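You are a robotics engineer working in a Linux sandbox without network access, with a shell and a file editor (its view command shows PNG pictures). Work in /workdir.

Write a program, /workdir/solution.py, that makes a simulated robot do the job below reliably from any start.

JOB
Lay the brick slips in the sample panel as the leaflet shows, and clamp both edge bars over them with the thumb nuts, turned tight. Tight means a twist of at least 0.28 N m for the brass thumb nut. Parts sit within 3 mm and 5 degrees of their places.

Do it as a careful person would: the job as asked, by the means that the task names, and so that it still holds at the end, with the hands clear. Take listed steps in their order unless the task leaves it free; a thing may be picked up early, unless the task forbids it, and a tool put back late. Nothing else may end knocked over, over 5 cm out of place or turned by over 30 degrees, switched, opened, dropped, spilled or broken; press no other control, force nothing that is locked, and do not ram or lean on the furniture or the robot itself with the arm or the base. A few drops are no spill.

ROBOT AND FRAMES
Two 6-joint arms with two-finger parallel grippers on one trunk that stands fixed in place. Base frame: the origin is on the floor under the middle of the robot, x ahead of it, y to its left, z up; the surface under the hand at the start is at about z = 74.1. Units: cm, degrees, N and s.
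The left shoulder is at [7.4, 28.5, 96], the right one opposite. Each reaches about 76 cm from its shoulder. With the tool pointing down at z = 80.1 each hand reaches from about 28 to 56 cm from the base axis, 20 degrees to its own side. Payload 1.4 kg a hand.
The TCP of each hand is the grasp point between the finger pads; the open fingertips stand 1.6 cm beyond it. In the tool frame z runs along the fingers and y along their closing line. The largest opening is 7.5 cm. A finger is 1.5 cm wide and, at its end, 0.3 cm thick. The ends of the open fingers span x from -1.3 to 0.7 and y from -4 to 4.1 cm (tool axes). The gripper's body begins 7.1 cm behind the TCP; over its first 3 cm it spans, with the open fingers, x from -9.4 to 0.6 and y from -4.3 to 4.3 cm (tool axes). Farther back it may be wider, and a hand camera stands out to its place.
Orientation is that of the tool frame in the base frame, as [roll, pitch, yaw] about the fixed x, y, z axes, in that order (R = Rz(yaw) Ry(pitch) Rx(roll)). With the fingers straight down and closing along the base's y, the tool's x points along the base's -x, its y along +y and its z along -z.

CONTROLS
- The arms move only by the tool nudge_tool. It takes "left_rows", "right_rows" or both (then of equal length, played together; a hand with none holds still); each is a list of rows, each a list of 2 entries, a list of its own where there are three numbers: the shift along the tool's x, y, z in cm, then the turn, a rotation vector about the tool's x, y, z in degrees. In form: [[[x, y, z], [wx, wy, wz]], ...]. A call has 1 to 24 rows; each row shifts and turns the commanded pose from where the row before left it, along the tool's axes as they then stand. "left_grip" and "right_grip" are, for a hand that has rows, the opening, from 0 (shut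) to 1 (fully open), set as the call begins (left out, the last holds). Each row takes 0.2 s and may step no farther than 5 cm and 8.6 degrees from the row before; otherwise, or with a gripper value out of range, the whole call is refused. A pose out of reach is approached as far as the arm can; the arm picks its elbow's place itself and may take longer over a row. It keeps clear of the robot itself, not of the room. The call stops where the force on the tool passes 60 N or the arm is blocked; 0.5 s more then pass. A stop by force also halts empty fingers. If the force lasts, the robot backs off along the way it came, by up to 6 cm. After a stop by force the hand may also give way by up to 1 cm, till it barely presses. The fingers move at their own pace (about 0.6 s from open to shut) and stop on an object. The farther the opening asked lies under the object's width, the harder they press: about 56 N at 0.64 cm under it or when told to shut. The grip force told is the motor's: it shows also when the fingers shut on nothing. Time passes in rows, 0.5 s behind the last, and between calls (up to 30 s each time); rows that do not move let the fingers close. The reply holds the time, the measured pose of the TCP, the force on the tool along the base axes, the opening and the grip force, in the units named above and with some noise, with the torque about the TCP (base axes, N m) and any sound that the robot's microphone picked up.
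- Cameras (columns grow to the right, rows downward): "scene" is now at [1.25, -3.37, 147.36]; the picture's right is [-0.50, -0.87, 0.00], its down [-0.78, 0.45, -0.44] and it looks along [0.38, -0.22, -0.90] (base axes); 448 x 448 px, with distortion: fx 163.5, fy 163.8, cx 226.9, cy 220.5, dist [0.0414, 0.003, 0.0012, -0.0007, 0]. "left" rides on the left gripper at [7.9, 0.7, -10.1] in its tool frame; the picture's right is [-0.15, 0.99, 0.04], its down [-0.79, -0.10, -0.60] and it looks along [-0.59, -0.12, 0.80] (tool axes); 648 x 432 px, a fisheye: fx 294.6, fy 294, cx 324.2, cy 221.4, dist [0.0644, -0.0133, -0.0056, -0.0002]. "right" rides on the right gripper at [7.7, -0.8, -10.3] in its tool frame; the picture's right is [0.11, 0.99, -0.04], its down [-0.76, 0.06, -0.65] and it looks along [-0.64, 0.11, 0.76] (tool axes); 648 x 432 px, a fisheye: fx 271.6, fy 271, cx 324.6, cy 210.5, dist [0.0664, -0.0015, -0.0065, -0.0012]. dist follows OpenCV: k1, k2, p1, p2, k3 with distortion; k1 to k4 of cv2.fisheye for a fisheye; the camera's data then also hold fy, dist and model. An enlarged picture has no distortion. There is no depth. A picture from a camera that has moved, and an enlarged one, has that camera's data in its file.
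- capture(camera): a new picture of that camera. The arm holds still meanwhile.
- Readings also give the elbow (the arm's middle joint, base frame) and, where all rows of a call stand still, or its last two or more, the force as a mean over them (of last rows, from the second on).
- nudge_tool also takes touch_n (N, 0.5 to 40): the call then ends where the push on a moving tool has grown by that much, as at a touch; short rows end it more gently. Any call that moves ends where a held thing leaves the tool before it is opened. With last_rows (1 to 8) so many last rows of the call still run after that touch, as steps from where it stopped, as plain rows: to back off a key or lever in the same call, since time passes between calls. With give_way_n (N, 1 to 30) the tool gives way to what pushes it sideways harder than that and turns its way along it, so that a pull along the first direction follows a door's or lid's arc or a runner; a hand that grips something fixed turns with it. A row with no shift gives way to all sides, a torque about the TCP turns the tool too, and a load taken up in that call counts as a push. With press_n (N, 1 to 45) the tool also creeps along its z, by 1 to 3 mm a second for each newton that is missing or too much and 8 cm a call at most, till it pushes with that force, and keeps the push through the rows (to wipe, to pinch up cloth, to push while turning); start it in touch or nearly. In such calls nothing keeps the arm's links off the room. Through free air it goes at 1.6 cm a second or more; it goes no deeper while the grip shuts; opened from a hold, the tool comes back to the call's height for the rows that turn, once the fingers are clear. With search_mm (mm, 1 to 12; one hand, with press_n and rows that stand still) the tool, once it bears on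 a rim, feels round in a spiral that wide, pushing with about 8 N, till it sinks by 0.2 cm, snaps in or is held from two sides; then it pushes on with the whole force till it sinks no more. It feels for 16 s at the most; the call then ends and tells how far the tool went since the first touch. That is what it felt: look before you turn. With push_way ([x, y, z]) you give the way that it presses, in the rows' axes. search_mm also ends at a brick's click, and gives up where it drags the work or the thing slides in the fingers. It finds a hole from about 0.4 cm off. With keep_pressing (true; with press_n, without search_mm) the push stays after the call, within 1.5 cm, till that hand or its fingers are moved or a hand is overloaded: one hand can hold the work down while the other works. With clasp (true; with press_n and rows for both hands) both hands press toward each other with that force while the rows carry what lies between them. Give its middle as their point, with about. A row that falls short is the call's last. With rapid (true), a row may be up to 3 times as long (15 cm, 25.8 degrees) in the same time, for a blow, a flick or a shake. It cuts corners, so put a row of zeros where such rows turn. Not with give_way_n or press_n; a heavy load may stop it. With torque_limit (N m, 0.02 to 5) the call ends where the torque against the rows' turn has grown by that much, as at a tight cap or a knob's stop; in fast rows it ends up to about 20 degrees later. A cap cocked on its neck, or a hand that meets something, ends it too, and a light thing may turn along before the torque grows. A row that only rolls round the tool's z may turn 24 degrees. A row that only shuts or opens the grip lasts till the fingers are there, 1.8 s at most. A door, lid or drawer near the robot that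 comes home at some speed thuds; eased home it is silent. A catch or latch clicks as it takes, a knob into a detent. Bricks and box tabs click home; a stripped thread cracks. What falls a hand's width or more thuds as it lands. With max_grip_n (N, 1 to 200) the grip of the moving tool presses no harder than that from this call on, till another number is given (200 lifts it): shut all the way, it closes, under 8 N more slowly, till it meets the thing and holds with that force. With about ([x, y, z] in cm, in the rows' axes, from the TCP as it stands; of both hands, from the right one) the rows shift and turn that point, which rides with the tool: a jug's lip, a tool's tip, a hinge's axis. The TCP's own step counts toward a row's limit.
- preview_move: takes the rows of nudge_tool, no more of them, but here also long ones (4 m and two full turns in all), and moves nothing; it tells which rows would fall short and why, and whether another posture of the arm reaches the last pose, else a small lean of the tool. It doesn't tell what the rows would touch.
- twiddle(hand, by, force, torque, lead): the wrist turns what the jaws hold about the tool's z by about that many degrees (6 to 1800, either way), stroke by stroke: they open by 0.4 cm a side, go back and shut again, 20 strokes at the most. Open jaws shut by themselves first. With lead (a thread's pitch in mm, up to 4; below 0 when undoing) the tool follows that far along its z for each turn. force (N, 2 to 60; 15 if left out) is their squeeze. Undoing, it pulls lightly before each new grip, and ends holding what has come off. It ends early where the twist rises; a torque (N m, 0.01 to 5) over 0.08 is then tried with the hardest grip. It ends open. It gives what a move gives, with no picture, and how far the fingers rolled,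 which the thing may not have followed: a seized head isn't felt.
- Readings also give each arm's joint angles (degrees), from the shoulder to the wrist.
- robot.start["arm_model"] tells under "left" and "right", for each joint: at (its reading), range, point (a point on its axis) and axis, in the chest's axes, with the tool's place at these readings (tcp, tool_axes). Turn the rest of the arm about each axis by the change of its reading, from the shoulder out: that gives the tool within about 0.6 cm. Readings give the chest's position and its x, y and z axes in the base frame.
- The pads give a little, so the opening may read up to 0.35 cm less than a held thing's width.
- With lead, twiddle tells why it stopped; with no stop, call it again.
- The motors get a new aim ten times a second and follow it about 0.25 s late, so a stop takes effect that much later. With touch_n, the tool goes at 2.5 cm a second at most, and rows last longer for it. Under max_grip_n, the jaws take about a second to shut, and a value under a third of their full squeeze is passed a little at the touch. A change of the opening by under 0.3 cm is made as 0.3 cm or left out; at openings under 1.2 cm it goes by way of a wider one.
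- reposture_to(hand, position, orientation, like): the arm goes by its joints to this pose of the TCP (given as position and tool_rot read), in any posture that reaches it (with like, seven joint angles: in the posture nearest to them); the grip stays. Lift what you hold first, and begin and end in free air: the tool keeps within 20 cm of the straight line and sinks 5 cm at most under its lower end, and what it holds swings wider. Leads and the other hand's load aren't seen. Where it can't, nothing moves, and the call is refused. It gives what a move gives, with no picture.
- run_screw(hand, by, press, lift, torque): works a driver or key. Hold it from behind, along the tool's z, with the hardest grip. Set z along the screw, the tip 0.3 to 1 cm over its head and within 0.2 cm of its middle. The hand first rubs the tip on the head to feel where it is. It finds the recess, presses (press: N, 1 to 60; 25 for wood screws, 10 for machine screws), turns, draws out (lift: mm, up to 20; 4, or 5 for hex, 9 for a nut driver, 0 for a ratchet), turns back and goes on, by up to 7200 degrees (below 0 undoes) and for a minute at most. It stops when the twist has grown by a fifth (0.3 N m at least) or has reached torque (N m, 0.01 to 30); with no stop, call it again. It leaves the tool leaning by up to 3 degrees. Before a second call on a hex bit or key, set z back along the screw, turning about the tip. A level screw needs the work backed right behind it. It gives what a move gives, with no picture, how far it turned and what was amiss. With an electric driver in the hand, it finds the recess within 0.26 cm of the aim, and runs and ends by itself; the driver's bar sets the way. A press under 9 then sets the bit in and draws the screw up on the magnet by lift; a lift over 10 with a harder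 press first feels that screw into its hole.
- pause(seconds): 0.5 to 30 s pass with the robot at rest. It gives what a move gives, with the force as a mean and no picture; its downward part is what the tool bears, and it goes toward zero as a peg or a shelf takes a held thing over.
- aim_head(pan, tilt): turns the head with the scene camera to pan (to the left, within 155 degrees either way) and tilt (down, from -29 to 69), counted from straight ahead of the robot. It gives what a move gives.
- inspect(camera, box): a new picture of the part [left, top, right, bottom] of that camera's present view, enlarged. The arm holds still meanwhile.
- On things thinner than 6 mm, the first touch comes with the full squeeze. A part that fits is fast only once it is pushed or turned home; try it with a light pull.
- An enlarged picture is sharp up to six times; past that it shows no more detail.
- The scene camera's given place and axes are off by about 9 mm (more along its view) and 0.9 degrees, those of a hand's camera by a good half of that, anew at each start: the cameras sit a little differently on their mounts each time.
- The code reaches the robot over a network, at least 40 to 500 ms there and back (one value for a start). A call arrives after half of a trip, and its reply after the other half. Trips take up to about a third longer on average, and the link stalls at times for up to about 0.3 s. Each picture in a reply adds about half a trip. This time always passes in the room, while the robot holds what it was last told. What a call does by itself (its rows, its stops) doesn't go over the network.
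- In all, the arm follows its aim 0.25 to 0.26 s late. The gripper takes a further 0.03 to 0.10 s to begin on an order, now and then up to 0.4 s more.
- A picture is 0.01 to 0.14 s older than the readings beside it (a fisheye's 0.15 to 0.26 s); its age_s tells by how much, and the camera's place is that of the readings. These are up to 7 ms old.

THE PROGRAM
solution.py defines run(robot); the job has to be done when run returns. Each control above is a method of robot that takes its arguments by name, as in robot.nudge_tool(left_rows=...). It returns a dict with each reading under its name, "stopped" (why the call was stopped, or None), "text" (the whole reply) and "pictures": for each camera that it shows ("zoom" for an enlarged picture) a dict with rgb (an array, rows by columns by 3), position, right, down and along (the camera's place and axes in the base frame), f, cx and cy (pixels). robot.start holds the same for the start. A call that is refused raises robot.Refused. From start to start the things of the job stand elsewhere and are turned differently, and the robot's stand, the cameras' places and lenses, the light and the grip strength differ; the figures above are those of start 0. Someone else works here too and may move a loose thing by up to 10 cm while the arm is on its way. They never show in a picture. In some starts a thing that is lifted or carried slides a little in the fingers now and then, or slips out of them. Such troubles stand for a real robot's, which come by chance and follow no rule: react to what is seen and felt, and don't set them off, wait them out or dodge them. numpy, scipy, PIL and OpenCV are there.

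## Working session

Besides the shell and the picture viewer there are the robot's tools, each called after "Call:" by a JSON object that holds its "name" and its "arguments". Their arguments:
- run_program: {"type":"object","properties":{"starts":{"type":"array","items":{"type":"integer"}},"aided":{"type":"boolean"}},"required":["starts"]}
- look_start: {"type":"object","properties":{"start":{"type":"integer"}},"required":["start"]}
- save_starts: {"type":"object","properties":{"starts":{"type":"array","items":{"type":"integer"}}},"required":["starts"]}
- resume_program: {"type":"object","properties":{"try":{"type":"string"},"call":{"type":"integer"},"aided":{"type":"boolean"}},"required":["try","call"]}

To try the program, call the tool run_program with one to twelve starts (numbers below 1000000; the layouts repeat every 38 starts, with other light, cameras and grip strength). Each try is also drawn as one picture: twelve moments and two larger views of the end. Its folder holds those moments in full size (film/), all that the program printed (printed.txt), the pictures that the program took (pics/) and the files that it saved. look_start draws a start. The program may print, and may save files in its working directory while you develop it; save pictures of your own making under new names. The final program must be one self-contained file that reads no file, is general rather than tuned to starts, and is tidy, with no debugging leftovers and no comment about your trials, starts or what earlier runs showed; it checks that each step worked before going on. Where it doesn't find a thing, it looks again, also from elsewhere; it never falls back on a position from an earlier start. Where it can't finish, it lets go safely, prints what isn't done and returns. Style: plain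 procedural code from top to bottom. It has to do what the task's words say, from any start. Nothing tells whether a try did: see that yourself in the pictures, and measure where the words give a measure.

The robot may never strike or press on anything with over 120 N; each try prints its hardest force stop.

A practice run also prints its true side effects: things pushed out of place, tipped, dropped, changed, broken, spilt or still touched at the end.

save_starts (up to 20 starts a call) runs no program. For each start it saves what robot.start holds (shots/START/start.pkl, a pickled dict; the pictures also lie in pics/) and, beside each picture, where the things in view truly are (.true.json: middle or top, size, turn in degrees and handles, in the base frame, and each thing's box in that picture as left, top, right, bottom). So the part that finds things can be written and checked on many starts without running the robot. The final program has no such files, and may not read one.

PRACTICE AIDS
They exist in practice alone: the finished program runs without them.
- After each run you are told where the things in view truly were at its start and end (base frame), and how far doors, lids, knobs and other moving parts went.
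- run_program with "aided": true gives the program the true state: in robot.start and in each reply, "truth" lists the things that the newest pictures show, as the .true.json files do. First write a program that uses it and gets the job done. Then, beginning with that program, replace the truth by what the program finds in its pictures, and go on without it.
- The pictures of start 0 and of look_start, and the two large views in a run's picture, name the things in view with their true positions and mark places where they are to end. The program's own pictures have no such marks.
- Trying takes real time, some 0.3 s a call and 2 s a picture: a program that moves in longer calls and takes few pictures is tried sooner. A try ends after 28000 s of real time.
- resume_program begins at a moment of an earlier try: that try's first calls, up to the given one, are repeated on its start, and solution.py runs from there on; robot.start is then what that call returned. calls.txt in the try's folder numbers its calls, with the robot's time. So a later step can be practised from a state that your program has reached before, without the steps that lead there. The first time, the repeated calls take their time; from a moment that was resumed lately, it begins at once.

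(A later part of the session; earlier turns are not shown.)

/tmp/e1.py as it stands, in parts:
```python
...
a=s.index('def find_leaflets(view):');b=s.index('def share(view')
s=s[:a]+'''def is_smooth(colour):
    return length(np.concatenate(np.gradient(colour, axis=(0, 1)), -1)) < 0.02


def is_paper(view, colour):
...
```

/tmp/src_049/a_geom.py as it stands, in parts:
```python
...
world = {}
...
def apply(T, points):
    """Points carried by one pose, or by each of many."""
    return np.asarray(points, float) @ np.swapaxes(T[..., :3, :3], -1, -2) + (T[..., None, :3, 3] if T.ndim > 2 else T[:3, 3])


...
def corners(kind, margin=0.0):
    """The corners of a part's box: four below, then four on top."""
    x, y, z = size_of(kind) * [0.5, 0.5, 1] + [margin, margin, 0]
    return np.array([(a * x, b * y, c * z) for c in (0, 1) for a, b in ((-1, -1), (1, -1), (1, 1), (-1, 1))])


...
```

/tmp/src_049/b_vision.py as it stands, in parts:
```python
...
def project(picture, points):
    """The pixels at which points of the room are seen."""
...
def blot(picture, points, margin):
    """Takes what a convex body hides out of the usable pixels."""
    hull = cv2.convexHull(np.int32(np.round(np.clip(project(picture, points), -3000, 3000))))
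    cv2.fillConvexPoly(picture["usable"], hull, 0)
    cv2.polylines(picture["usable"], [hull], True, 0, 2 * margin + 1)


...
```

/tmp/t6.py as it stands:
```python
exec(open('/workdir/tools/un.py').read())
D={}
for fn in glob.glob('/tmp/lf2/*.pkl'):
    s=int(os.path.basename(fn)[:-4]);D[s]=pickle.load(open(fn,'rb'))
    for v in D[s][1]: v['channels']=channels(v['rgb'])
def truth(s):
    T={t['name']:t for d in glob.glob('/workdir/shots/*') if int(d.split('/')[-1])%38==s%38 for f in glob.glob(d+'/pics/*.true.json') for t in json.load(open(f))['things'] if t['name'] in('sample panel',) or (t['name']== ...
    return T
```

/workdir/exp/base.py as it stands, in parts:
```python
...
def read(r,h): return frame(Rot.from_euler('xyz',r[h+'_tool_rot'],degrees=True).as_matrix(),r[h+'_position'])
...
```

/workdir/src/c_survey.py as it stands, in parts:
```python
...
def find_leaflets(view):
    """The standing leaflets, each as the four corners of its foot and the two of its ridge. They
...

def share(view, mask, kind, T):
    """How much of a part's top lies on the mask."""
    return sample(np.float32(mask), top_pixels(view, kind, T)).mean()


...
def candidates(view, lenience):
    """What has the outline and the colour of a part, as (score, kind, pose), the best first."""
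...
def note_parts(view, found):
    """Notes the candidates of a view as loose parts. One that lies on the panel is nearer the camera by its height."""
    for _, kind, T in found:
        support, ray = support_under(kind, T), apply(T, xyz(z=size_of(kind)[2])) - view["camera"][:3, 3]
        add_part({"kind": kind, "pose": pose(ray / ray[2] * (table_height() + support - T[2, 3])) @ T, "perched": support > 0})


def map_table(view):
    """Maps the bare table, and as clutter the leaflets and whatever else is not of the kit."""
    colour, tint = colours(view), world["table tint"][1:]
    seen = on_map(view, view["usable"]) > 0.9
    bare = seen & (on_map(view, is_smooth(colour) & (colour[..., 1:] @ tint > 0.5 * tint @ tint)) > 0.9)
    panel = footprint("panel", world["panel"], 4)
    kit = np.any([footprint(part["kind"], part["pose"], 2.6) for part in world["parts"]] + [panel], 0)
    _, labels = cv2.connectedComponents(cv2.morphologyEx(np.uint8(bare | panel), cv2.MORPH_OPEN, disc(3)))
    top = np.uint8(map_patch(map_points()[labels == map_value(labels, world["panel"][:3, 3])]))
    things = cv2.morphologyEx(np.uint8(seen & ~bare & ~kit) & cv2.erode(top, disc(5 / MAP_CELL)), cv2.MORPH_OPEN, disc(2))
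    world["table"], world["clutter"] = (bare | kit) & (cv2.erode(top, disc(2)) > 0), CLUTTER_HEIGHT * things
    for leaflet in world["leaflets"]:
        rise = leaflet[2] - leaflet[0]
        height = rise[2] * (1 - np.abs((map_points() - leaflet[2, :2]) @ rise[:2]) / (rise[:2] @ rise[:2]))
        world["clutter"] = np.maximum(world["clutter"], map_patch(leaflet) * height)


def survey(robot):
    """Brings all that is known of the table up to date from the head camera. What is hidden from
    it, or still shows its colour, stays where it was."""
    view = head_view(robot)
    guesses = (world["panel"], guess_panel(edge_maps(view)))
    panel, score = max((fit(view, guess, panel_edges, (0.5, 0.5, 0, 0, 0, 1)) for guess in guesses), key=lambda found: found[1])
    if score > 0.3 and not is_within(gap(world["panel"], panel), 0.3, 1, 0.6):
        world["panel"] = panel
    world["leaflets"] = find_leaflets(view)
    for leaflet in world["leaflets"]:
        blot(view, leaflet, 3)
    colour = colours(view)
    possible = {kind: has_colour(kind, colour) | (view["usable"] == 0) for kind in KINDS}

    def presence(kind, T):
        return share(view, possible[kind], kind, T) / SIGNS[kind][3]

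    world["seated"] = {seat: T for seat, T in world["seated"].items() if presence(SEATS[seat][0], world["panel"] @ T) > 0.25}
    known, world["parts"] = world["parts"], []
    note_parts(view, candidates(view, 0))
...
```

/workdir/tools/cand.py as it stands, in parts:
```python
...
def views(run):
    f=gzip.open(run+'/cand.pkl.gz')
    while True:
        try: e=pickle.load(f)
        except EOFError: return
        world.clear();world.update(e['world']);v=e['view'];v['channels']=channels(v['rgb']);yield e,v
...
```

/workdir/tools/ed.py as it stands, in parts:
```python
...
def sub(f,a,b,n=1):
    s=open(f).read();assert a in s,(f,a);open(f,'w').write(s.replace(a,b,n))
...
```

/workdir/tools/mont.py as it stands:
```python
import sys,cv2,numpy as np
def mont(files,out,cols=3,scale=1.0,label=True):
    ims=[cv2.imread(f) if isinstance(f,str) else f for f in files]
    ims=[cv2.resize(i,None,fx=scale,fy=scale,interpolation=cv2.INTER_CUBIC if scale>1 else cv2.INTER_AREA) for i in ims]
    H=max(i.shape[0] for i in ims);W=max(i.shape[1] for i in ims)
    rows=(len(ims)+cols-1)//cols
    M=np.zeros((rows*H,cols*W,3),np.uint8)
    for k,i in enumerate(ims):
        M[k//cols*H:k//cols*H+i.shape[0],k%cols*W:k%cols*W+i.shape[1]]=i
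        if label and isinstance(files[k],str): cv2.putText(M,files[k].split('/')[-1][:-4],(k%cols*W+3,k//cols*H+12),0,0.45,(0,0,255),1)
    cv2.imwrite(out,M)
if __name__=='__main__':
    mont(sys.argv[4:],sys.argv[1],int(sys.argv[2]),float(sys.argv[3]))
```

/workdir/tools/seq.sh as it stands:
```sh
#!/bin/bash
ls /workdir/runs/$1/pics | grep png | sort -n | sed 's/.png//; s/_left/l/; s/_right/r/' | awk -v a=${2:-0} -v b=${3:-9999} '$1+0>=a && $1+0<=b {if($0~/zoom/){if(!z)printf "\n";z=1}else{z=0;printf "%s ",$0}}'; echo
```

View /tmp/a.png

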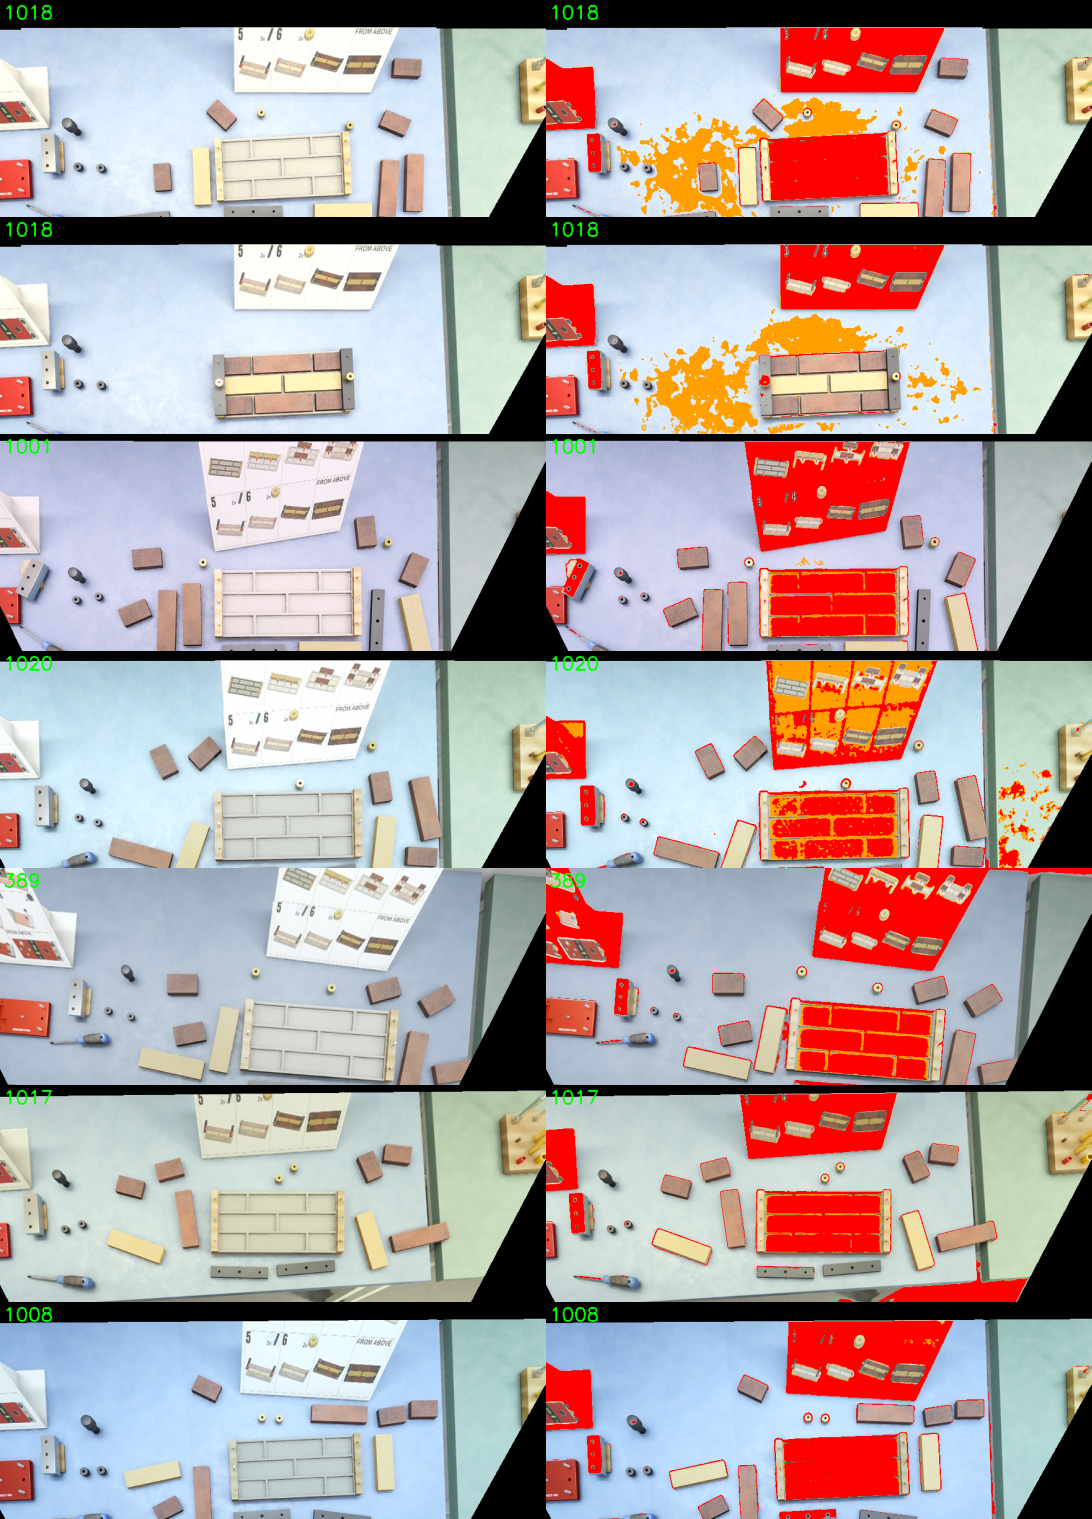

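```bash
cd /workdir; cat > /tmp/t14.py <<'E'
exec(open('/tmp/t6.py').read())
ims=[]
for s in (1,6,120,15,205,1015,3,26):
    w,V=D[s];view=dict(V[0],usable=V[0]['usable'].copy());world.clear();world.update(w)
    L=find_leaflets(view);lf=[l for l in L if abs(l[:,1].mean()-w['panel'][1,3])<40][0]
    blot(view,lf,3)
    im=view['rgb'][...,::-1].copy();im[view['usable']==0]=im[view['usable']==0]*.7
    x,y=project(view,lf[0]).astype(int)
    im=im[y-25:y+95,x-80:x+20][::-1,::-1].copy();ims.append(im)
mont(ims,'/tmp/a.png',4,2.6)
E
python3 /tmp/t14.py; sed -n 120,200p src/d_plan.py; cat src/e_arm.py
```

```text
def tip_height(T):
    return (T @ np.r_[FINGERTIP, 1])[..., 2] - table_height()


def in_reach(hand, T):
    """A hand pose in free air, drawn toward the shoulder where the arm would run out of stretch."""
    short = np.maximum(np.clip(0.2 * (tip_height(T) - 3), 0, 1.2) - readings_for(hand, T)[1], 0)
    toward = (shoulder(hand) - T[..., :3, 3]) * [1, 1, 0]
    return pose(toward * (short / length(toward))[..., None]) @ T


def lifted(hand, T):
    """A hand pose raised to the height for travel."""
    return in_reach(hand, raised(T, np.maximum(TRAVEL_HEIGHT - tip_height(T), 0)))


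def sweep(hand, stops):
    """Closely spaced hand poses through stops given in polar form."""
    legs = []
    for start, end in zip(stops, stops[1:]):
        count = int(1 + length((end - start) / [3.5, 3, 2, 7, 7, 7]))
        legs.append(start + (end - start) * np.arange(1, count + 1)[:, None] / count)
    return from_polar(hand, np.vstack(legs))


def route(hand, start, goal, opening):
    """A free way from one hand pose to another: up, round the shoulder, and down."""
    first, last = to_polar(hand, lifted(hand, start)), to_polar(hand, lifted(hand, goal))
    detours = [[]]
    for rise in (0, 6):
        for radius in (48, 40, 32, 25):
            for upright in (1, 0):
                detours.append([np.r_[end[0], radius, max(first[2], last[2]) + rise, end[3:] * upright] for end in (first, last)])
    costs = []
    for detour in detours:
        strains = strain(hand, sweep(hand, [first] + detour + [last]), opening)
        tight_start = np.isfinite(strains).argmax()
        costs.append(100 * tight_start + (strains[tight_start:] + 1).sum())
    if min(costs) > 1000:
        raise Trouble("there is no free way for the arm")
    return sweep(hand, [to_polar(hand, start), first] + detours[np.argmin(costs)] + [last, to_polar(hand, goal)])


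# ---------------------------------------------------------------- choosing grips

# How far the fingertips go below a part's top, and where along it they may hold it. A long slip
# is held toward the end nearer the hand's camera, so that this end stays in view.
GRIP_DEPTH = {"yellow slip": 0.9, "red slip": 0.9, "half slip": 0.8, "edge bar": 0.87, "thumb nut": 1.15}
GRIP_PLACES = {"yellow slip": (3.2, 4.5), "red slip": (3.2, 4.5), "half slip": (0.5, -1.5, 2.5),
               "edge bar": (0.5, -1.5, 2.5), "thumb nut": (0,)}
# Tilted farther than this, the shut fingers touch with their slippery backs instead of their pads.
PAD_TILT = 43


def variety(count):
    """Chance costs, which make a step go another way after it has failed."""
    return world["chance"].uniform(0, min(world["failures"], 3), count)


def grips_for(kind):
    """Hand poses in a part's frame, and how poor a grip each is."""
    turns, tilts = (0, 180), (-20, -10, 0, 10, 18, 25, 31, 36)
    if kind == "thumb nut":
        turns, tilts = np.arange(0, 360, 15), tilts + (40, 44, 47, 50)
    turn, tilt, place = (a.ravel() for a in np.meshgrid(turns, tilts, GRIP_PLACES[kind]))
    tip = xyz(-place, 0, SIZE[kind][2] - GRIP_DEPTH[kind]) * world["scale"] + xyz(z=0.5 * np.abs(np.sin(np.radians(tilt))))
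    return pose(turn=xyz(z=turn)) @ tip_pose(tip, 0, tilt), (tilt / 20) ** 2 + 0.5 * np.abs(place - GRIP_PLACES[kind][0])


def same_looks(kind):
    """The turns that leave a part as it was."""
    return pose(turn=xyz(z=np.arange(0, 360, 15 if kind == "thumb nut" else 180)))


def opening_for(kind):
    return min(size_of(kind)[1] + 1.5, FULL_OPENING)


def grip_strain(hand, T, opening, sink=0.5):
    """The strain of going down to hand poses from the height for travel."""
    cost = strain(hand, T, opening, sink)
# ---------------------------------------------------------------- moving an arm

def note(hand, reply):
    """Keeps an arm's readings. The first joint has play, so it trails its motor."""
    arm, read = arms[hand], pose(reply[hand + "_position"])
    read[:3, :3] = Rotation.from_euler("xyz", reply[hand + "_tool_rot"], degrees=True).as_matrix()
    joints = joints_for(hand, read)[0]
    swung = joints[0] - arm.get("joints", joints)[0]
    arm.update(read=read, joints=joints, opening=reply[hand + "_opening"], twist=reply[hand + "_wrist_torque"][2],
               trail=np.clip(arm.get("trail", 0) - swung / BASE_PLAY, -1, 1))


def hand_pose(hand, then=None):
    """Where the fingers are now, or were at earlier readings."""
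    arm = arms[hand]
    readings = then or arm
    return true_pose(hand, arm["errors"], readings["joints"] + [readings["trail"] * BASE_PLAY, 0, 0, 0, 0, 0])


def commanded(hand):
    """Where the motors are sent: beyond the aim by what friction holds each joint back, and by
    what it gives under the force that the fingertips are to push with."""
    arm = arms[hand]
    joints = joints_for(hand, arm["aim"])[0]
    tips = (link_poses(hand, joints + np.eye(7, 6))[-1] @ pose(FINGERTIP))[:, :3, 3]
    torques = (tips[:6] - tips[6]) @ arm["push"] / np.radians(100)
    return link_poses(hand, joints + arm["drag"] + JOINT_GIVE * torques)[-1]


def send(robot, hand, aims, opening=None, push=(0, 0, 0), **options):
    """Leads the arm through the aims, which are poses as it reads them. Tells whether it got
    through without a stop."""
    arm, rows = arms[hand], []
    for aim in aims:
        before, change = commanded(hand), joints_for(hand, aim)[0] - joints_for(hand, arm["aim"])[0]
        full = JOINT_DRAG * [1, to_polar(hand, aim)[1] / 45, 1, 1, 1, 1]
        arm.update(aim=aim, drag=np.clip(arm["drag"] + 3 * change, -full, full), push=np.clip(push, arm["push"] - 2, arm["push"] + 2))
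        step = inv(before) @ commanded(hand)
        turn = turn_of(step)
        count = int(1 + max(length(step[:3, 3]) / 4.5, length(turn) / (24 if options.get("rapid") else 8)))
        rows += [[(step[:3, 3] / count @ pose(turn=turn * i / count)[:3, :3]).tolist(), (turn / count).tolist()] for i in range(count)]
    if opening is not None:
        options[hand + "_grip"] = float(min(opening / FULL_OPENING, 1))
    for first in range(0, len(rows), 24):
        reply = robot.nudge_tool(**{hand + "_rows": rows[first:first + 24]}, **options)
        note(hand, reply)
        if reply["stopped"] or "out of reach" in reply["text"]:
            arm.update(aim=arm["read"], push=np.zeros(3))
            if "robot's body" in reply["text"]:
                arm["barred"].append(hand_pose(hand))
            return False
    return True


def set_opening(robot, hand, opening, **options):
    send(robot, hand, [arms[hand]["aim"]] * 6, opening, **options)


def move(robot, hand, goal, **options):
    """Moves the hand straight by what lies between it and the goal. Of the lead that the aim
    already has, only so much is kept, which bounds the push on anything in the way."""
    arm, bound = arms[hand], np.repeat([0.6, 2], 3)
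    lead = gap(arm["read"], arm["aim"])
    step = gap(hand_pose(hand), in_reach(hand, goal)) + np.clip(lead, -bound, bound) - lead
    count = int(1 + length(step[:3]) / 1.2)
    return send(robot, hand, [stepped(arm["aim"], step * share) for share in np.linspace(0.2 / count, 1, count + 1)], **options)


def settle(robot, hand, goal, across, height, turn, tries=5):
    """Corrects the hand's pose until it is near enough to the goal."""
    goal = in_reach(hand, goal)
    for _ in range(tries):
        miss = gap(hand_pose(hand), goal)
        if is_within(miss, across, height, turn):
            return True
        move(robot, hand, goal if abs(miss[2]) > height else raised(goal, -miss[2]))
    return is_within(gap(hand_pose(hand), goal), across, height, turn)


def travel(robot, hand, goal, opening=None):
    """Takes the hand to the goal over everything on the table."""
    arm, goal = arms[hand], in_reach(hand, goal)
    way = route(hand, hand_pose(hand), goal, arm["opening"] if opening is None else opening)
    arm["aim"] = arm["read"]
    through = send(robot, hand, link_poses(hand, readings_for(hand, way)[0])[-1], opening)
    arm["aim"] = arm["read"]
    if not through or not settle(robot, hand, goal, 0.9, 0.9, 3, 3):
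        raise Trouble("the arm did not arrive")


def park(robot, hand):
    """Swings the arm aside, clear of the other arm and of the head camera's view."""
    rest = from_polar(hand, np.array([100 * SIDE[hand], 26, 0, 0, 0, 0]))
    if length(gap(hand_pose(hand), rest)[:3]) > 5:
        travel(robot, hand, rest)


# ---------------------------------------------------------------- the hand cameras

def look(robot, hand):
    """A picture by the hand's camera, with the hand itself and the lens's rim masked."""
    picture, T = prepared(robot.capture(camera=hand)["pictures"][hand]), hand_pose(hand)
    picture["camera"] = T @ arms[hand]["mount"]
    rows, columns = np.indices(picture["usable"].shape)
    picture["usable"][np.hypot(columns - picture["cx"], rows - picture["cy"]) > 1.08 * picture["f"]] = 0
    for finger in finger_points(arms[hand]["opening"]).reshape(2, -1, 3):
        finger = np.vstack([finger, finger[-2:] + [(-2.5, 0, -4), (0, 0.5, -2.4)]])
        face = finger * [1, 0, 1] + xyz(y=np.sign(finger[0, 1]) * arms[hand]["opening"] / 2)
        blot(picture, apply(T, np.vstack([finger, face])), 4)
    for y in np.arange(-12, 12, 2):
        blot(picture, apply(T, [(0.7, y + dy, z) for dy in (0, 2) for z in (-6.8, -11)]), 4)
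    return picture


def find_mount(robot, hand):
    """Measures where the camera sits on the hand, from the outline of the open fingers."""
    picture = prepared(robot.capture(camera=hand)["pictures"][hand])
    picture["camera"] = inv(arms[hand]["read"]) @ picture["camera"]
    fingers, score = fit(picture, np.eye(4), finger_edges, (0.7, 0.6, 0.7, 0.06, 0.06, 0.3))
    return score, inv(fingers) @ picture["camera"]


def calibration_views(hand):
    """Varied hand poses from which the camera sees much of the panel."""
    side, views = SIDE[hand], []
    for along, across, height, yaw, tilt in ((8, -2, 17, -20, 10), (12, 2, 10, -75, 4), (-4, -3, 9, -85, 20), (-6, -4, 10, -10, 10),
                                             (13, -3, 9, 35, -6), (11, 3, 9, 0, 30), (4, -5, 9, -120, 3), (15, -4, 7, -30, 0)):
        middle = world["panel"][:3, 3] + (across, side * along, height)
        toward = (shoulder(hand) - middle) * [1, 1, 0]
        choices = tip_pose(middle + np.arange(0, 14, 2)[:, None] * toward / length(toward), side * yaw, tilt)
        views += list(choices[strain(hand, choices) < 2][:1])
    return views


def show_panel(robot, hand):
    """Shows the panel to a hand's camera from several sides, and keeps the pictures and readings."""
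    arm, best, sights = arms[hand], 0, []
    map_obstacles()
    for view in calibration_views(hand):
        travel(robot, hand, view, FULL_OPENING)
        if best < 0.72:
            score, mount = find_mount(robot, hand)
            if score > best:
                best, arm["mount"] = score, mount
        sights.append({"joints": arm["joints"], "trail": arm["trail"], "picture": look(robot, hand)})
    park(robot, hand)
    arm["sights"] = sights


def solve_errors(hand):
    """Works out from the pictures of the panel where the fingers truly are for given readings."""
    arm = arms[hand]

    def misses(unknowns):
        arm["errors"] = unknowns * ERROR_SPREAD
        rows = [gap(hand_pose(hand, sight), T) / np.repeat([0.08, 0.15], 3) for sight, T in seen]
        return np.concatenate(rows + [unknowns])

    solution = np.zeros(len(ERROR_SPREAD))
    for shift, turn in ((1.2, 2.5), (0.5, 1.0), (0.2, 0.4)):
        seen = []
        for sight in arm["sights"]:
            T, picture = hand_pose(hand, sight), sight["picture"]
            picture["camera"] = T @ arm["mount"]
            panel, score = fit(picture, world["panel"], panel_edges, [shift] * 3 + [turn] * 3, apply(inv(world["panel"]), T[:3, 3]))
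            if score > 0.35:
                seen.append((sight, world["panel"] @ inv(panel) @ T))
        if len(seen) < 2:
            raise Trouble(f"the {hand} hand's camera does not find the panel")
        solution = least_squares(misses, solution, loss="soft_l1", f_scale=3, max_nfev=15).x
        misses(solution)
```

View /tmp/a.png

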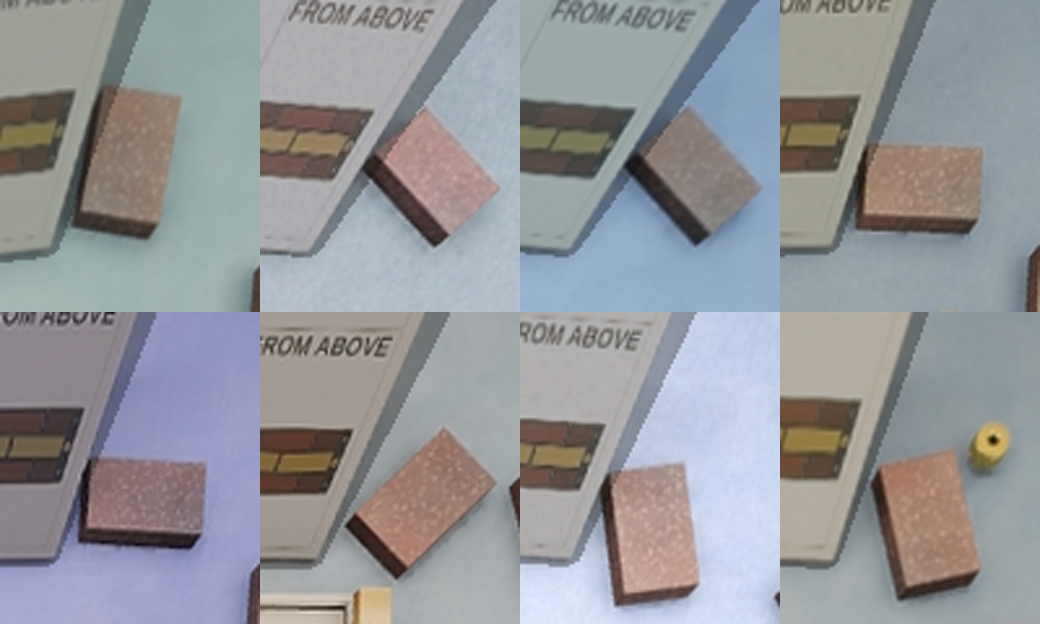

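```bash
cd /workdir; cat > /tmp/e3.py <<'E'
exec(open('/workdir/tools/ed.py').read())
sub(C,'''def share(view''','''def hide_print(view):
    """Masks the leaflets' pictures of the parts, but not their blank edges, beside which a real part may lie."""
    for leaflet in world["leaflets"]:
        blot(view, 0.98 * leaflet + 0.02 * np.roll(leaflet, 3, 0), 0)


def share(view''')
sub(C,'''    world["leaflets"] = find_leaflets(view)
    for leaflet in world["leaflets"]:
        blot(view, leaflet, 3)
''','''    world["leaflets"] = find_leaflets(view)
    hide_print(view)
''')
sub(C,'''is not of the kit."""
''','''is not of the kit."""
    for leaflet in world["leaflets"]:
        blot(view, leaflet, 3)
''')
sub(G,'''        for leaflet in world["leaflets"]:
            blot(view, leaflet, 3)
''','''        hide_print(view)
''')
E
python3 /tmp/e3.py; grep -n leaflets src/*.py | cut -c1-120; cat > /tmp/t15.py <<'E'
__name__='x'
exec(open('/workdir/tools/un.py').read())
exec(open('/workdir/tools/cand.py').read())
for i,(e,view) in enumerate(views('/workdir/runs/066_start39')):
    if i==1:
        world['parts']=[];c=candidates(view,e['len']);note_parts(view,c);print([(round(a,2),k,T[:3,3]) for a,k,T in c])
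        im=view['rgb'][...,::-1].copy();im[view['usable']==0]//=2
        for p in world['parts']: cv2.polylines(im,[np.int32(project(view,apply(p['pose'],corners(p['kind'])[4:])).round())],True,(0,255,255),1)
        cv2.imwrite('/tmp/a.png',cv2.resize(im[300:40:-1,550:150:-1],None,fx=1.6,fy=1.6))
E
python3 /tmp/t15.py; tools/seq.sh 064_start1019 | head -9; tools/seq.sh 064_start1013 | tail -6; cat src/f_skills.py
```

```text
src/c_survey.py:134:def find_leaflets(view):
src/c_survey.py:135:    """The standing leaflets, each as the four corners of its foot and the two of its ridge. They
src/c_survey.py:137:    colour, leaflets = colours(view), []
src/c_survey.py:151:            leaflets.append(np.r_[profile + first * along, profile + last * along])
src/c_survey.py:152:    return leaflets
src/c_survey.py:156:    """Masks the leaflets' pictures of the parts, but not their blank edges, beside which a real par
src/c_survey.py:157:    for leaflet in world["leaflets"]:
src/c_survey.py:250:    """Maps the bare table, and as clutter the leaflets and whatever else is not of the kit."""
src/c_survey.py:251:    for leaflet in world["leaflets"]:
src/c_survey.py:262:    for leaflet in world["leaflets"]:
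src/c_survey.py:276:    world["leaflets"] = find_leaflets(view)
[(np.float64(0.9), 'edge bar', array([ 28.26, -31.1 ,  74.75])), (np.float64(0.76), 'edge bar', array([ 15.15, -25.2 ,  74.17])), (np.float64(0.76), 'edge bar', array([ 15.97, -27.88,  74.05]))]
000l 000r 000_scene 
020l 021l 024l 026l 029l 031l 034l 037l 039l 047r 048r 051r 053r 056r 058r 061r 063r 066r 073l 075l 
092r 094r 099r 101r 103r 109r 122r 
132l 135l 139l 141l 146l 151l 157l 169l 
178r 180r 186r 189r 194r 198r 202r 207r 219r 
231r 233r 240l 242l 246l 248l 260r 262r 267r 269r 273r 279r 284r 296r 
308r 317r 
327l 329l 333l 335l 339l 344l 356l 
366r 368r 372r 374r 377r 380r 385r 397r 
462r 464r 468r 470r 473r 475r 483r 486r 
495r 497r 501r 503r 507r 509r 516r 519r 
528r 530r 536r 538r 540r 544r 
617r 619r 
631r 633r 637r 639r 649l 651l 655l 657l 659l 

# ---------------------------------------------------------------- handling parts

FOUND = 0.42


def fit_panel(picture, hand, guess):
    """The panel's pose as this arm sees it. Glare may hide most of its edges: then it is enough
    that a wider search ends at the same pose."""
    near = apply(inv(guess), hand_pose(hand)[:3, 3])
    first, score = fit(picture, guess, panel_edges, (0.2, 0.2, 0.2, 0.4, 0.4, 0.5), near)
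    if score > 0.3:
        return first
    panel, score = fit(picture, guess, panel_edges, (0.7, 0.7, 0.2, 0.4, 0.4, 1), near)
    if score < (0.2 if is_within(gap(first, panel), 0.1, 0.1, 0.3) else 0.33):
        raise Trouble("the panel is not where it was")
    return panel


def sight_part(robot, hand, part, shift, turn, other_guesses=()):
    """Brings a loose part's pose up to date from the hand's camera. On the panel it may lie aslant."""
    picture, tilt = look(robot, hand), 0.4
    if part.get("perched") and part["kind"] != "thumb nut":
        tilt, other_guesses = 4, ground_under(part["pose"]) @ pose(xyz(z=(0.7, -0.7, 0.7)), xyz((-25, 0, 25)))
    spread = np.array([shift, shift, 0.15 + 0.2 * shift, tilt, tilt, turn])
    fits = []
    for widening in (1, 1.6, 2.5, 0.5):
        fits += [fit_part(picture, part["kind"], guess, widening * spread) for guess in (part["pose"], *other_guesses)]
        T, score = max(fits, key=lambda found: found[1])
        if score > 0.6:
            break
    part["pose"] = T
    if score < FOUND or is_seated(part):
        forget(part)
        raise Trouble(f"the {part['kind']} is not where it was")


def check_grip(hand, kind):
    """A nut on its rim may also be held by its faces."""
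    widths = size_of(kind)[1:3 if kind == "thumb nut" else 2]
    if np.abs(arms[hand]["opening"] + 0.12 - widths).min() > 0.45:
        raise Trouble(f"the {kind} is not in the fingers")


def sight_load(robot, hand, high_up=False):
    """Measures how the part sits in the fingers. The smallest change that explains the picture
    is taken, the more so close to the panel: a turn between the pads first, then a slide. Gives
    the picture, with the part masked."""
    load, picture = arms[hand]["load"], look(robot, hand)
    kind, pads = load["kind"], apply(inv(load["pose"]), FINGERTIP - (0, 0, 0.4))
    check_grip(hand, kind)
    changes = [((0.006, 0.003, 0.003, 0.05, 2, 0.05), 0), ((0.25, 0.05, 0.18, 0.4, 3, 0.3), 0.005 if high_up else 0.06),
               ((1.2, 0.1, 0.5, 1.5, 8, 0.5), 0.08)]
    if kind == "thumb nut":
        changes[1:] = [((0.2, 0.2, 0.05, 0.5, 0.5, 0), 0.04)]
    best, seen = 0.25, hand_pose(hand) @ load["pose"]
    foot_shows = seen[2, 3] > table_height() + 2 * world["scale"]
    for spread, margin in changes:
        T, score = fit_part(picture, kind, hand_pose(hand) @ load["pose"], spread, pads, foot_shows)
        if score > best + margin:
            best, seen = score, T
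        if best > max(load["score"] - 0.12, 0.52) and (margin or not high_up):
            break
    if best < 0.3 and kind != "thumb nut":
        raise Trouble(f"the {kind} sits badly in the fingers")
    load.update(pose=inv(hand_pose(hand)) @ seen, score=max(load["score"], best))
    blot(picture, apply(seen, corners(kind)), 4)
    return picture


def approach(robot, hand, part, grip):
    """Brings the open hand just over a loose part, by sight. Tells whether the grip still suits:
    the part may lie out of reach after all, and a nut on its rim, or upside down, which looks
    like upright from straight above."""
    expected, stances = part["pose"], []
    if part["kind"] == "thumb nut":
        on_rim = pose(turn=xyz(z=np.arange(0, 360, 20))) @ stance(90)
        stances = ground_under(expected) @ ([*on_rim, stance(180)] + [stance(0)] * (tipping(expected) == 90))

    def suits():
        return length(gap(expected, part["pose"])[3:]) < 15 and readings_for(hand, part["pose"] @ grip)[1] > 0.2

    travel(robot, hand, raised(expected @ grip, 6), opening_for(part["kind"]))
    sight_part(robot, hand, part, 0.8, 3, stances)
    if suits():
        move(robot, hand, raised(part["pose"] @ grip, 2.2))
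        sight_part(robot, hand, part, 0.25, 1)
    return suits()


def grasp(robot, hand, part, grip):
    """Goes down round the part below the hand and shuts the fingers on it."""
    kind, goal = part["kind"], part["pose"] @ grip
    settle(robot, hand, raised(goal, 2.2), 0.25, 1.2, 1.5)
    move(robot, hand, goal, touch_n=25)
    for across in (0.6, 0.2 if kind == "thumb nut" else 0.35):
        too_low = max(gap(hand_pose(hand), goal)[2], 0)
        settle(robot, hand, raised(goal, -too_low - 0.15), across, 0.32, 2, 5)
    if not is_within(gap(hand_pose(hand), raised(goal, -0.3)), 0.6, 0.65, 3):
        raise Trouble(f"the fingers do not get round the {kind}")
    set_opening(robot, hand, 0)
    check_grip(hand, kind)


def pick_up(robot, hand, part, grip):
    grasp(robot, hand, part, grip)
    held = inv(hand_pose(hand)) @ part["pose"]
    held[1, 3] = 0
    arms[hand]["load"] = {"kind": part["kind"], "pose": held, "score": 0, "stance": stance(tipping(part["pose"]))}
    forget(part)
    move(robot, hand, raised(hand_pose(hand), 4))
    sight_load(robot, hand, high_up=True)


def open_and_leave(robot, hand, width):
    """Takes the strain off the arm, opens just enough to let go, and rises."""
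    send(robot, hand, [arms[hand]["read"]] * 5, width + 0.45)
    arms[hand]["load"] = None
    move(robot, hand, raised(hand_pose(hand), 5.5))


def line_up(robot, hand, panel, target, across):
    """Brings the held part to a pose in free air, given in the panel's frame, by sight. Gives
    the panel's pose as last seen."""
    load = arms[hand]["load"]
    move(robot, hand, panel @ target @ inv(load["pose"]))
    for _ in range(4):
        panel = fit_panel(sight_load(robot, hand), hand, panel)
        miss = gap(hand_pose(hand) @ load["pose"], panel @ target)
        if is_within(miss, across, 0.4, 3) and abs(miss[5]) * size_of(load["kind"])[0] < 100 * across:
            break
        settle(robot, hand, panel @ target @ inv(load["pose"]), 0.8 * across, 0.33, 0.6, 4)
    return panel


def carry_over(robot, hand, target):
    """Brings the held part well above a pose in the panel's frame. Gives the panel's pose as seen."""
    load = arms[hand]["load"]
    travel(robot, hand, world["panel"] @ raised(target, 3.8) @ inv(load["pose"]))
    panel = fit_panel(sight_load(robot, hand, high_up=True), hand, world["panel"])
    settle(robot, hand, panel @ raised(target, 3.8) @ inv(load["pose"]), 0.25, 0.9, 1)
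    return panel


def sight_seated(robot, hand, kind, panel, target, doubt):
    """Looks at a part just let go. Gives the panel's pose, the part's pose on it, and whether
    resting on the pocket's rim explains the picture better, by doubt, than lying flat. The dark
    gap round a flat slip may make it look wider, as if it lay higher."""
    picture = look(robot, hand)
    around = dict(picture, usable=picture["usable"].copy())
    blot(around, apply(panel @ target, corners(kind, 0.3)), 2)
    panel = fit_panel(around, hand, panel)
    stances = [(np.eye(4), 0), (pose(xyz(z=0.35)), 0)]
    for out in [(1, 0, 0), (-1, 0, 0), (0, 1, 0), (0, -1, 0)] * (kind != "edge bar"):
        slope = np.degrees(0.74 / abs(size_of(kind) @ out))
        stances.append((pose(0.42 * np.array(out) + (0, 0, 0.37), slope * np.cross(out, (0, 0, 1))), doubt))
    fits = [fit_part(picture, kind, panel @ target @ stance, (0.1, 0.1, 0.02, 0.1, 0.1, 0.6), loose=False) for stance, _ in stances]
    best = np.argmax([score - handicap for (_, score), (_, handicap) in zip(fits, stances)])
    if fits[best][1] < 0.3:
        raise Trouble(f"the {kind} is not seen in its place")
    perched = best > 1
    return panel, inv(panel) @ fits[best if perched else 0][0], perched


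def bed_in(robot, hand, seat, panel, target, grip):
    """Rubs a slip to and fro under the fingertips, which takes it off its pocket's rim, and checks
    that a slip or bar lies flat in its seat."""
    kind, T, way = SEATS[seat][0], target, (panel @ target)[:3, 0]
    touch = raised(grip, size_of(kind)[2] - apply(grip, FINGERTIP)[2])
    for doubt in (0.12, 0.18, 0.25):
        if kind != "edge bar":
            set_opening(robot, hand, 0)
            draw(robot, hand, panel @ T @ touch, [far * way / length(way) for far in (0.8, -1.6)])
        panel, T, perched = sight_seated(robot, hand, kind, panel, target, doubt)
        if not perched:
            world["seated"][seat] = T
            return
        way = gap(panel @ T, panel @ target)[:3] * [1, 1, 0]
    raise Trouble(f"the {kind} rests on the rim of its pocket")


def seat_load(robot, hand, seat, target):
    """Lowers the held slip or bar into its seat and lets go. Where it doesn't go in, the aim is
    moved a little, first along its length, which the camera measures worst."""
    load = arms[hand]["load"]
    kind, panel = load["kind"], carry_over(robot, hand, target)
    mouth, across = (2.35, 0.1) if kind == "edge bar" else (1.3, 0.14)
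    for aside in ((0, 0), (0, 0), (0.25, 0), (-0.25, 0), (0, 0.2), (0, -0.2), (0.5, 0), (-0.5, 0)):
        aim = target @ pose(xyz(*aside))
        panel = line_up(robot, hand, panel, raised(aim, mouth), across)
        # With a deep grip the fingertips come down on the ribs before the slip reaches the floor.
        tips = apply(inv(load["pose"]), finger_points(0))[:, 2].min()
        rest = 0 if kind == "edge bar" else max(0.75 * world["scale"] - tips, 0)
        for above in [*np.linspace(mouth, rest - 0.1, round(2 * mouth) + 1)[1:], rest - 0.1]:
            goal = panel @ raised(aim, above) @ inv(load["pose"])
            if not move(robot, hand, goal, touch_n=25) or gap(goal, hand_pose(hand))[2] > 0.7:
                break
        panel = fit_panel(sight_load(robot, hand), hand, panel)
        miss = apply(inv(panel @ target) @ hand_pose(hand) @ load["pose"], corners(kind)[:4]) - corners(kind)[:4]
        if miss[:, 2].max() < rest + 0.35 and np.abs(miss[:, :2].mean(0)).max() < 0.35 + length(aside):
            break
    else:
        move(robot, hand, raised(hand_pose(hand), 4))
        raise Trouble(f"the {kind} does not go into its place")
    open_and_leave(robot, hand, size_of(kind)[1])
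    bed_in(robot, hand, seat, panel, target, inv(load["pose"]))


def set_down(robot, hand, spot):
    """Puts the held part on a free spot of the table."""
    load = arms[hand]["load"]
    travel(robot, hand, raised(spot, 4) @ inv(load["pose"]))
    check_grip(hand, load["kind"])
    with suppress(Trouble):
        sight_load(robot, hand)
    move(robot, hand, raised(spot, 1.5) @ inv(load["pose"]))
    move(robot, hand, raised(spot, -0.3) @ inv(load["pose"]), touch_n=25)
    world["parts"].append({"kind": load["kind"], "pose": ground_under(spot) @ stance(tipping(spot))})
    open_and_leave(robot, hand, size_of(load["kind"])[1] + 1)


def draw(robot, hand, touch, shifts, force=7):
    """Presses the shut fingers down at a pose, draws them along and rises. Gives how far they went."""
    arm, ramp = arms[hand], 1 + force // 2
    move(robot, hand, raised(touch, 1.2))
    move(robot, hand, raised(touch, -0.2), touch_n=25)
    going = send(robot, hand, [arm["aim"]] * ramp, push=xyz(z=-force))
    for shift in shifts:
        aims = [pose(share * shift) @ arm["aim"] for share in np.linspace(0, 1, int(5 + length(shift) / 0.7))]
        going = going and send(robot, hand, aims, push=force * (0.6 * shift / length(shift) - xyz(z=1)))
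    send(robot, hand, [arm["aim"]] * ramp)
    gone = apply(hand_pose(hand) - touch, FINGERTIP) * [1, 1, 0]
    move(robot, hand, raised(hand_pose(hand), 5.5))
    return gone


def slide(robot, hand, part, press, shift):
    """Draws a part over the table under the shut fingers, if it lies as expected. Where they might
    slip off it, they go only a little way."""
    expected = part["pose"]
    travel(robot, hand, raised(expected @ press, 5), 0)
    sight_part(robot, hand, part, 0.8, 3)
    before = part["pose"]
    if length(gap(expected, before)[3:]) > 15:
        return
    force = 7 if slant(before @ press) < 35 else 14 + 2 * world["failures"]
    if slant(before @ press) > PAD_TILT + 3:
        shift = shift * 1.5 / length(shift)
    drawn = dict(part, pose=pose(draw(robot, hand, before @ press, [shift], force)) @ before)
    sight_part(robot, hand, drawn, 1.0, 8)
    part["pose"] = drawn["pose"]
    if length(gap(before, part["pose"])[:2]) < 0.3 * length(shift):
        raise Trouble(f"the {part['kind']} does not slide")


# ---------------------------------------------------------------- the thumb nuts

# The twist that counts as tight and the twist aimed at, in N m beyond that of a nut running free.
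TIGHT, TWIST_AIM = 0.3, 0.4
# The least and the most turning that brings a nut down on its bar.
NUT_RUN = (1100, 2900)
NUT_GRIP = tip_pose((-0.25, 0, 0.65))


def round_nut(hand, nut, turns):
    """The hand's poses round a nut at these angles."""
    return nut @ pose(turn=xyz(z=turns)) @ inv(arms[hand]["load"]["pose"])


def widest_stroke(hand, nut, grip):
    """The longest run of angles, clockwise, through which the hand turns easily round a nut.
    Where it begins, the hand also has to get well above the stud."""
    turns = np.arange(360, -180, -6)
    low, high = (strain(hand, raised(nut, above) @ pose(turn=xyz(z=turns)) @ grip, opening_for("thumb nut")) for above in (0.4, 3))
    windows = [slice(first, first + count) for first in range(60) for count in (25, 21, 17, 13, 9, 5)]
    costs = [low[window].max() + min(high[window.start], 9) + 150 / len(low[window]) for window in windows]
    return turns[windows[np.argmin(costs)]]


def swing(robot, hand, nut, turns, opening, **options):
    aims = link_poses(hand, readings_for(hand, round_nut(hand, nut, turns))[0])[-1]
    return send(robot, hand, aims, opening, **options)


def start_nut(robot, hand, seat, turns):
    """Sets the held nut on its stud and turns it until a light pull does not lift it off. Gives
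    the pose of its seat as this arm sees it."""
    arm, target = arms[hand], seat_pose(seat) @ pose(turn=(0, 0, turns[0]))
    panel = carry_over(robot, hand, target)
    for aside in [(0, 0)] * 3 + [(0.25, 0), (-0.25, 0), (0, 0.25), (0, -0.25)]:
        panel = line_up(robot, hand, panel, pose((*aside, 1.6)) @ target, 0.12)
        nut = panel @ pose(xyz(*aside)) @ seat_pose(seat)
        for above in (1.1, 0.8, 0.55, 0.3):
            move(robot, hand, round_nut(hand, raised(nut, above), turns[0]), touch_n=25)
            height = gap(nut, hand_pose(hand) @ arm["load"]["pose"])[2]
            if above + 0.3 < height < 1.25:
                break
        swing(robot, hand, raised(nut, height), turns, 0, push=xyz(z=-2.5), torque_limit=0.4)
        pressed = hand_pose(hand) @ arm["load"]["pose"]
        send(robot, hand, [raised(arm["read"], 0.6)] * 8, push=xyz(z=6.5))
        rise = gap(pressed, hand_pose(hand) @ arm["load"]["pose"])[2]
        send(robot, hand, [arm["read"]] * 4)
        if rise < 0.6 and length(gap(nut, pressed)[:2]) < 0.85:
            return panel @ seat_pose(seat)
        swing(robot, hand, raised(nut, 2.2), np.r_[[turns[-1]] * 3, turns[::-1]], 0)
    raise Trouble("the thumb nut does not take the thread")


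def fresh_grip(robot, hand, nut, turns):
    """Opens round a nut, turns back to the start of the stroke, shuts again and takes up the play."""
    now = turns[length(gap(hand_pose(hand), round_nut(hand, nut, turns))[:, 3:]).argmin()]
    easing = np.sin(np.linspace(0, np.pi / 2, int(5 + (turns[0] - now) / 14))) ** 2
    set_opening(robot, hand, opening_for("thumb nut"))
    swing(robot, hand, nut, now + (turns[0] - now) * easing, opening_for("thumb nut"), rapid=True)
    settle(robot, hand, round_nut(hand, nut, turns[0]), 0.4, 0.45, 3, 3)
    swing(robot, hand, nut, turns[0] - np.r_[0, 0, 0, 0, 3], 0)
    check_grip(hand, "thumb nut")


def tighten(robot, hand, nut, turns, running):
    """Turns a nut on in small steps until the twist is reached. Pads that slip on its rim bite
    again a little farther on. Tells whether it is tight."""
    fresh_grip(robot, hand, nut, turns)
    twists = [0, 0]
    for turn in np.arange(turns[0] - 5, max(turns[-1], turns[0] - 60), -2.5):
        swing(robot, hand, nut, [turn], 0)
        twists.append(arms[hand]["twist"] - running)
        steady = np.convolve(twists, np.ones(3) / 3, "valid")
        runs_free = len(steady) > 4 and steady.max() < 0.1
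        if steady[-1] > TWIST_AIM or runs_free:
            break
    return steady.max() > TIGHT


def run_down(robot, hand, seat, nut, turns, turned):
    """Runs a nut, already turned so far, down its stud stroke by stroke and turns it tight."""
    arm, running = arms[hand], []
    arm["load"] = {"kind": "thumb nut", "pose": inv(NUT_GRIP)}
    part = {"kind": "thumb nut", "pose": world["panel"] @ seat_pose(seat)}
    world["parts"].append(part)
    try:
        for turned in range(turned, NUT_RUN[1], np.ptp(turns)):
            fresh_grip(robot, hand, nut, turns)
            if turned < NUT_RUN[0]:
                free = swing(robot, hand, nut, turns[2::2], 0, torque_limit=0.35, rapid=True)
            else:
                free = swing(robot, hand, nut, turns[1:], 0, torque_limit=0.22)
            if free and arm["twist"] < np.median(running + [arm["twist"]]) + 0.12:
                running.append(arm["twist"])
            elif tighten(robot, hand, nut, turns, np.median(running or [0.1])):
                forget(part)
                world["seated"][seat] = seat_pose(seat)
                return
        raise Trouble("the thumb nut does not come tight")
    finally:
        open_and_leave(robot, hand, opening_for("thumb nut"))


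def screw_on(robot, hand, seat):
    """Screws the held nut onto its stud."""
    load = arms[hand]["load"]
    load["pose"] = pose(load["pose"][:3, 3]) @ DOWN
    turns = widest_stroke(hand, world["panel"] @ seat_pose(seat), inv(load["pose"]))
    run_down(robot, hand, seat, start_nut(robot, hand, seat, turns), turns, np.ptp(turns))


def finish_in_place(robot, hand, seat, target, grip):
    """Goes back to a part that lies at its seat, and beds it in or turns it tight."""
    kind = SEATS[seat][0]
    if kind == "thumb nut":
        turns = widest_stroke(hand, world["panel"] @ seat_pose(seat), NUT_GRIP)
        target, grip = seat_pose(seat), pose(turn=(0, 0, turns[0])) @ NUT_GRIP
    travel(robot, hand, raised(world["panel"] @ target @ grip, 5.5), opening_for(kind))
    panel = fit_panel(look(robot, hand), hand, world["panel"])
    if kind == "thumb nut":
        for above in (3, 0.3):
            settle(robot, hand, raised(panel @ target @ grip, above), 0.3, 0.5, 2)
        run_down(robot, hand, seat, panel @ target, turns, NUT_RUN[0])
    else:
        bed_in(robot, hand, seat, panel, target, grip)
```

View /tmp/a.png

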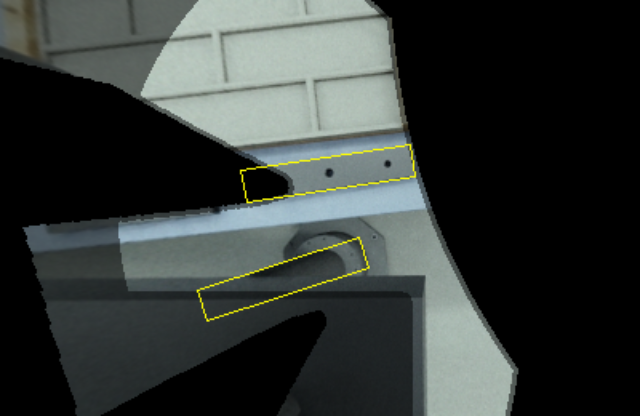

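```bash
cd /workdir; python3 tools/mont.py /tmp/a.png 2 0.95 runs/064_start1019/pics/{284,296,317}_right.png runs/064_start1013/pics/{617,619,631}_right.png; grep -n "" runs/064_start1019/calls.txt | sed -n '284,298p' | cut -c1-150
```

```text
284:284 633.8 s nudge_tool
285:285 634.3 s capture
286:286 636.5 s nudge_tool
287:287 638.9 s nudge_tool
288:288 640.9 s nudge_tool
289:289 641.3 s capture
290:290 647.4 s nudge_tool
291:291 647.9 s capture
292:292 649.6 s nudge_tool
293:293 650.9 s nudge_tool
294:294 652.7 s nudge_tool
295:295 653.2 s capture
296:296 654.8 s nudge_tool
297:297 656.2 s nudge_tool
298:298 657.6 s nudge_tool
```

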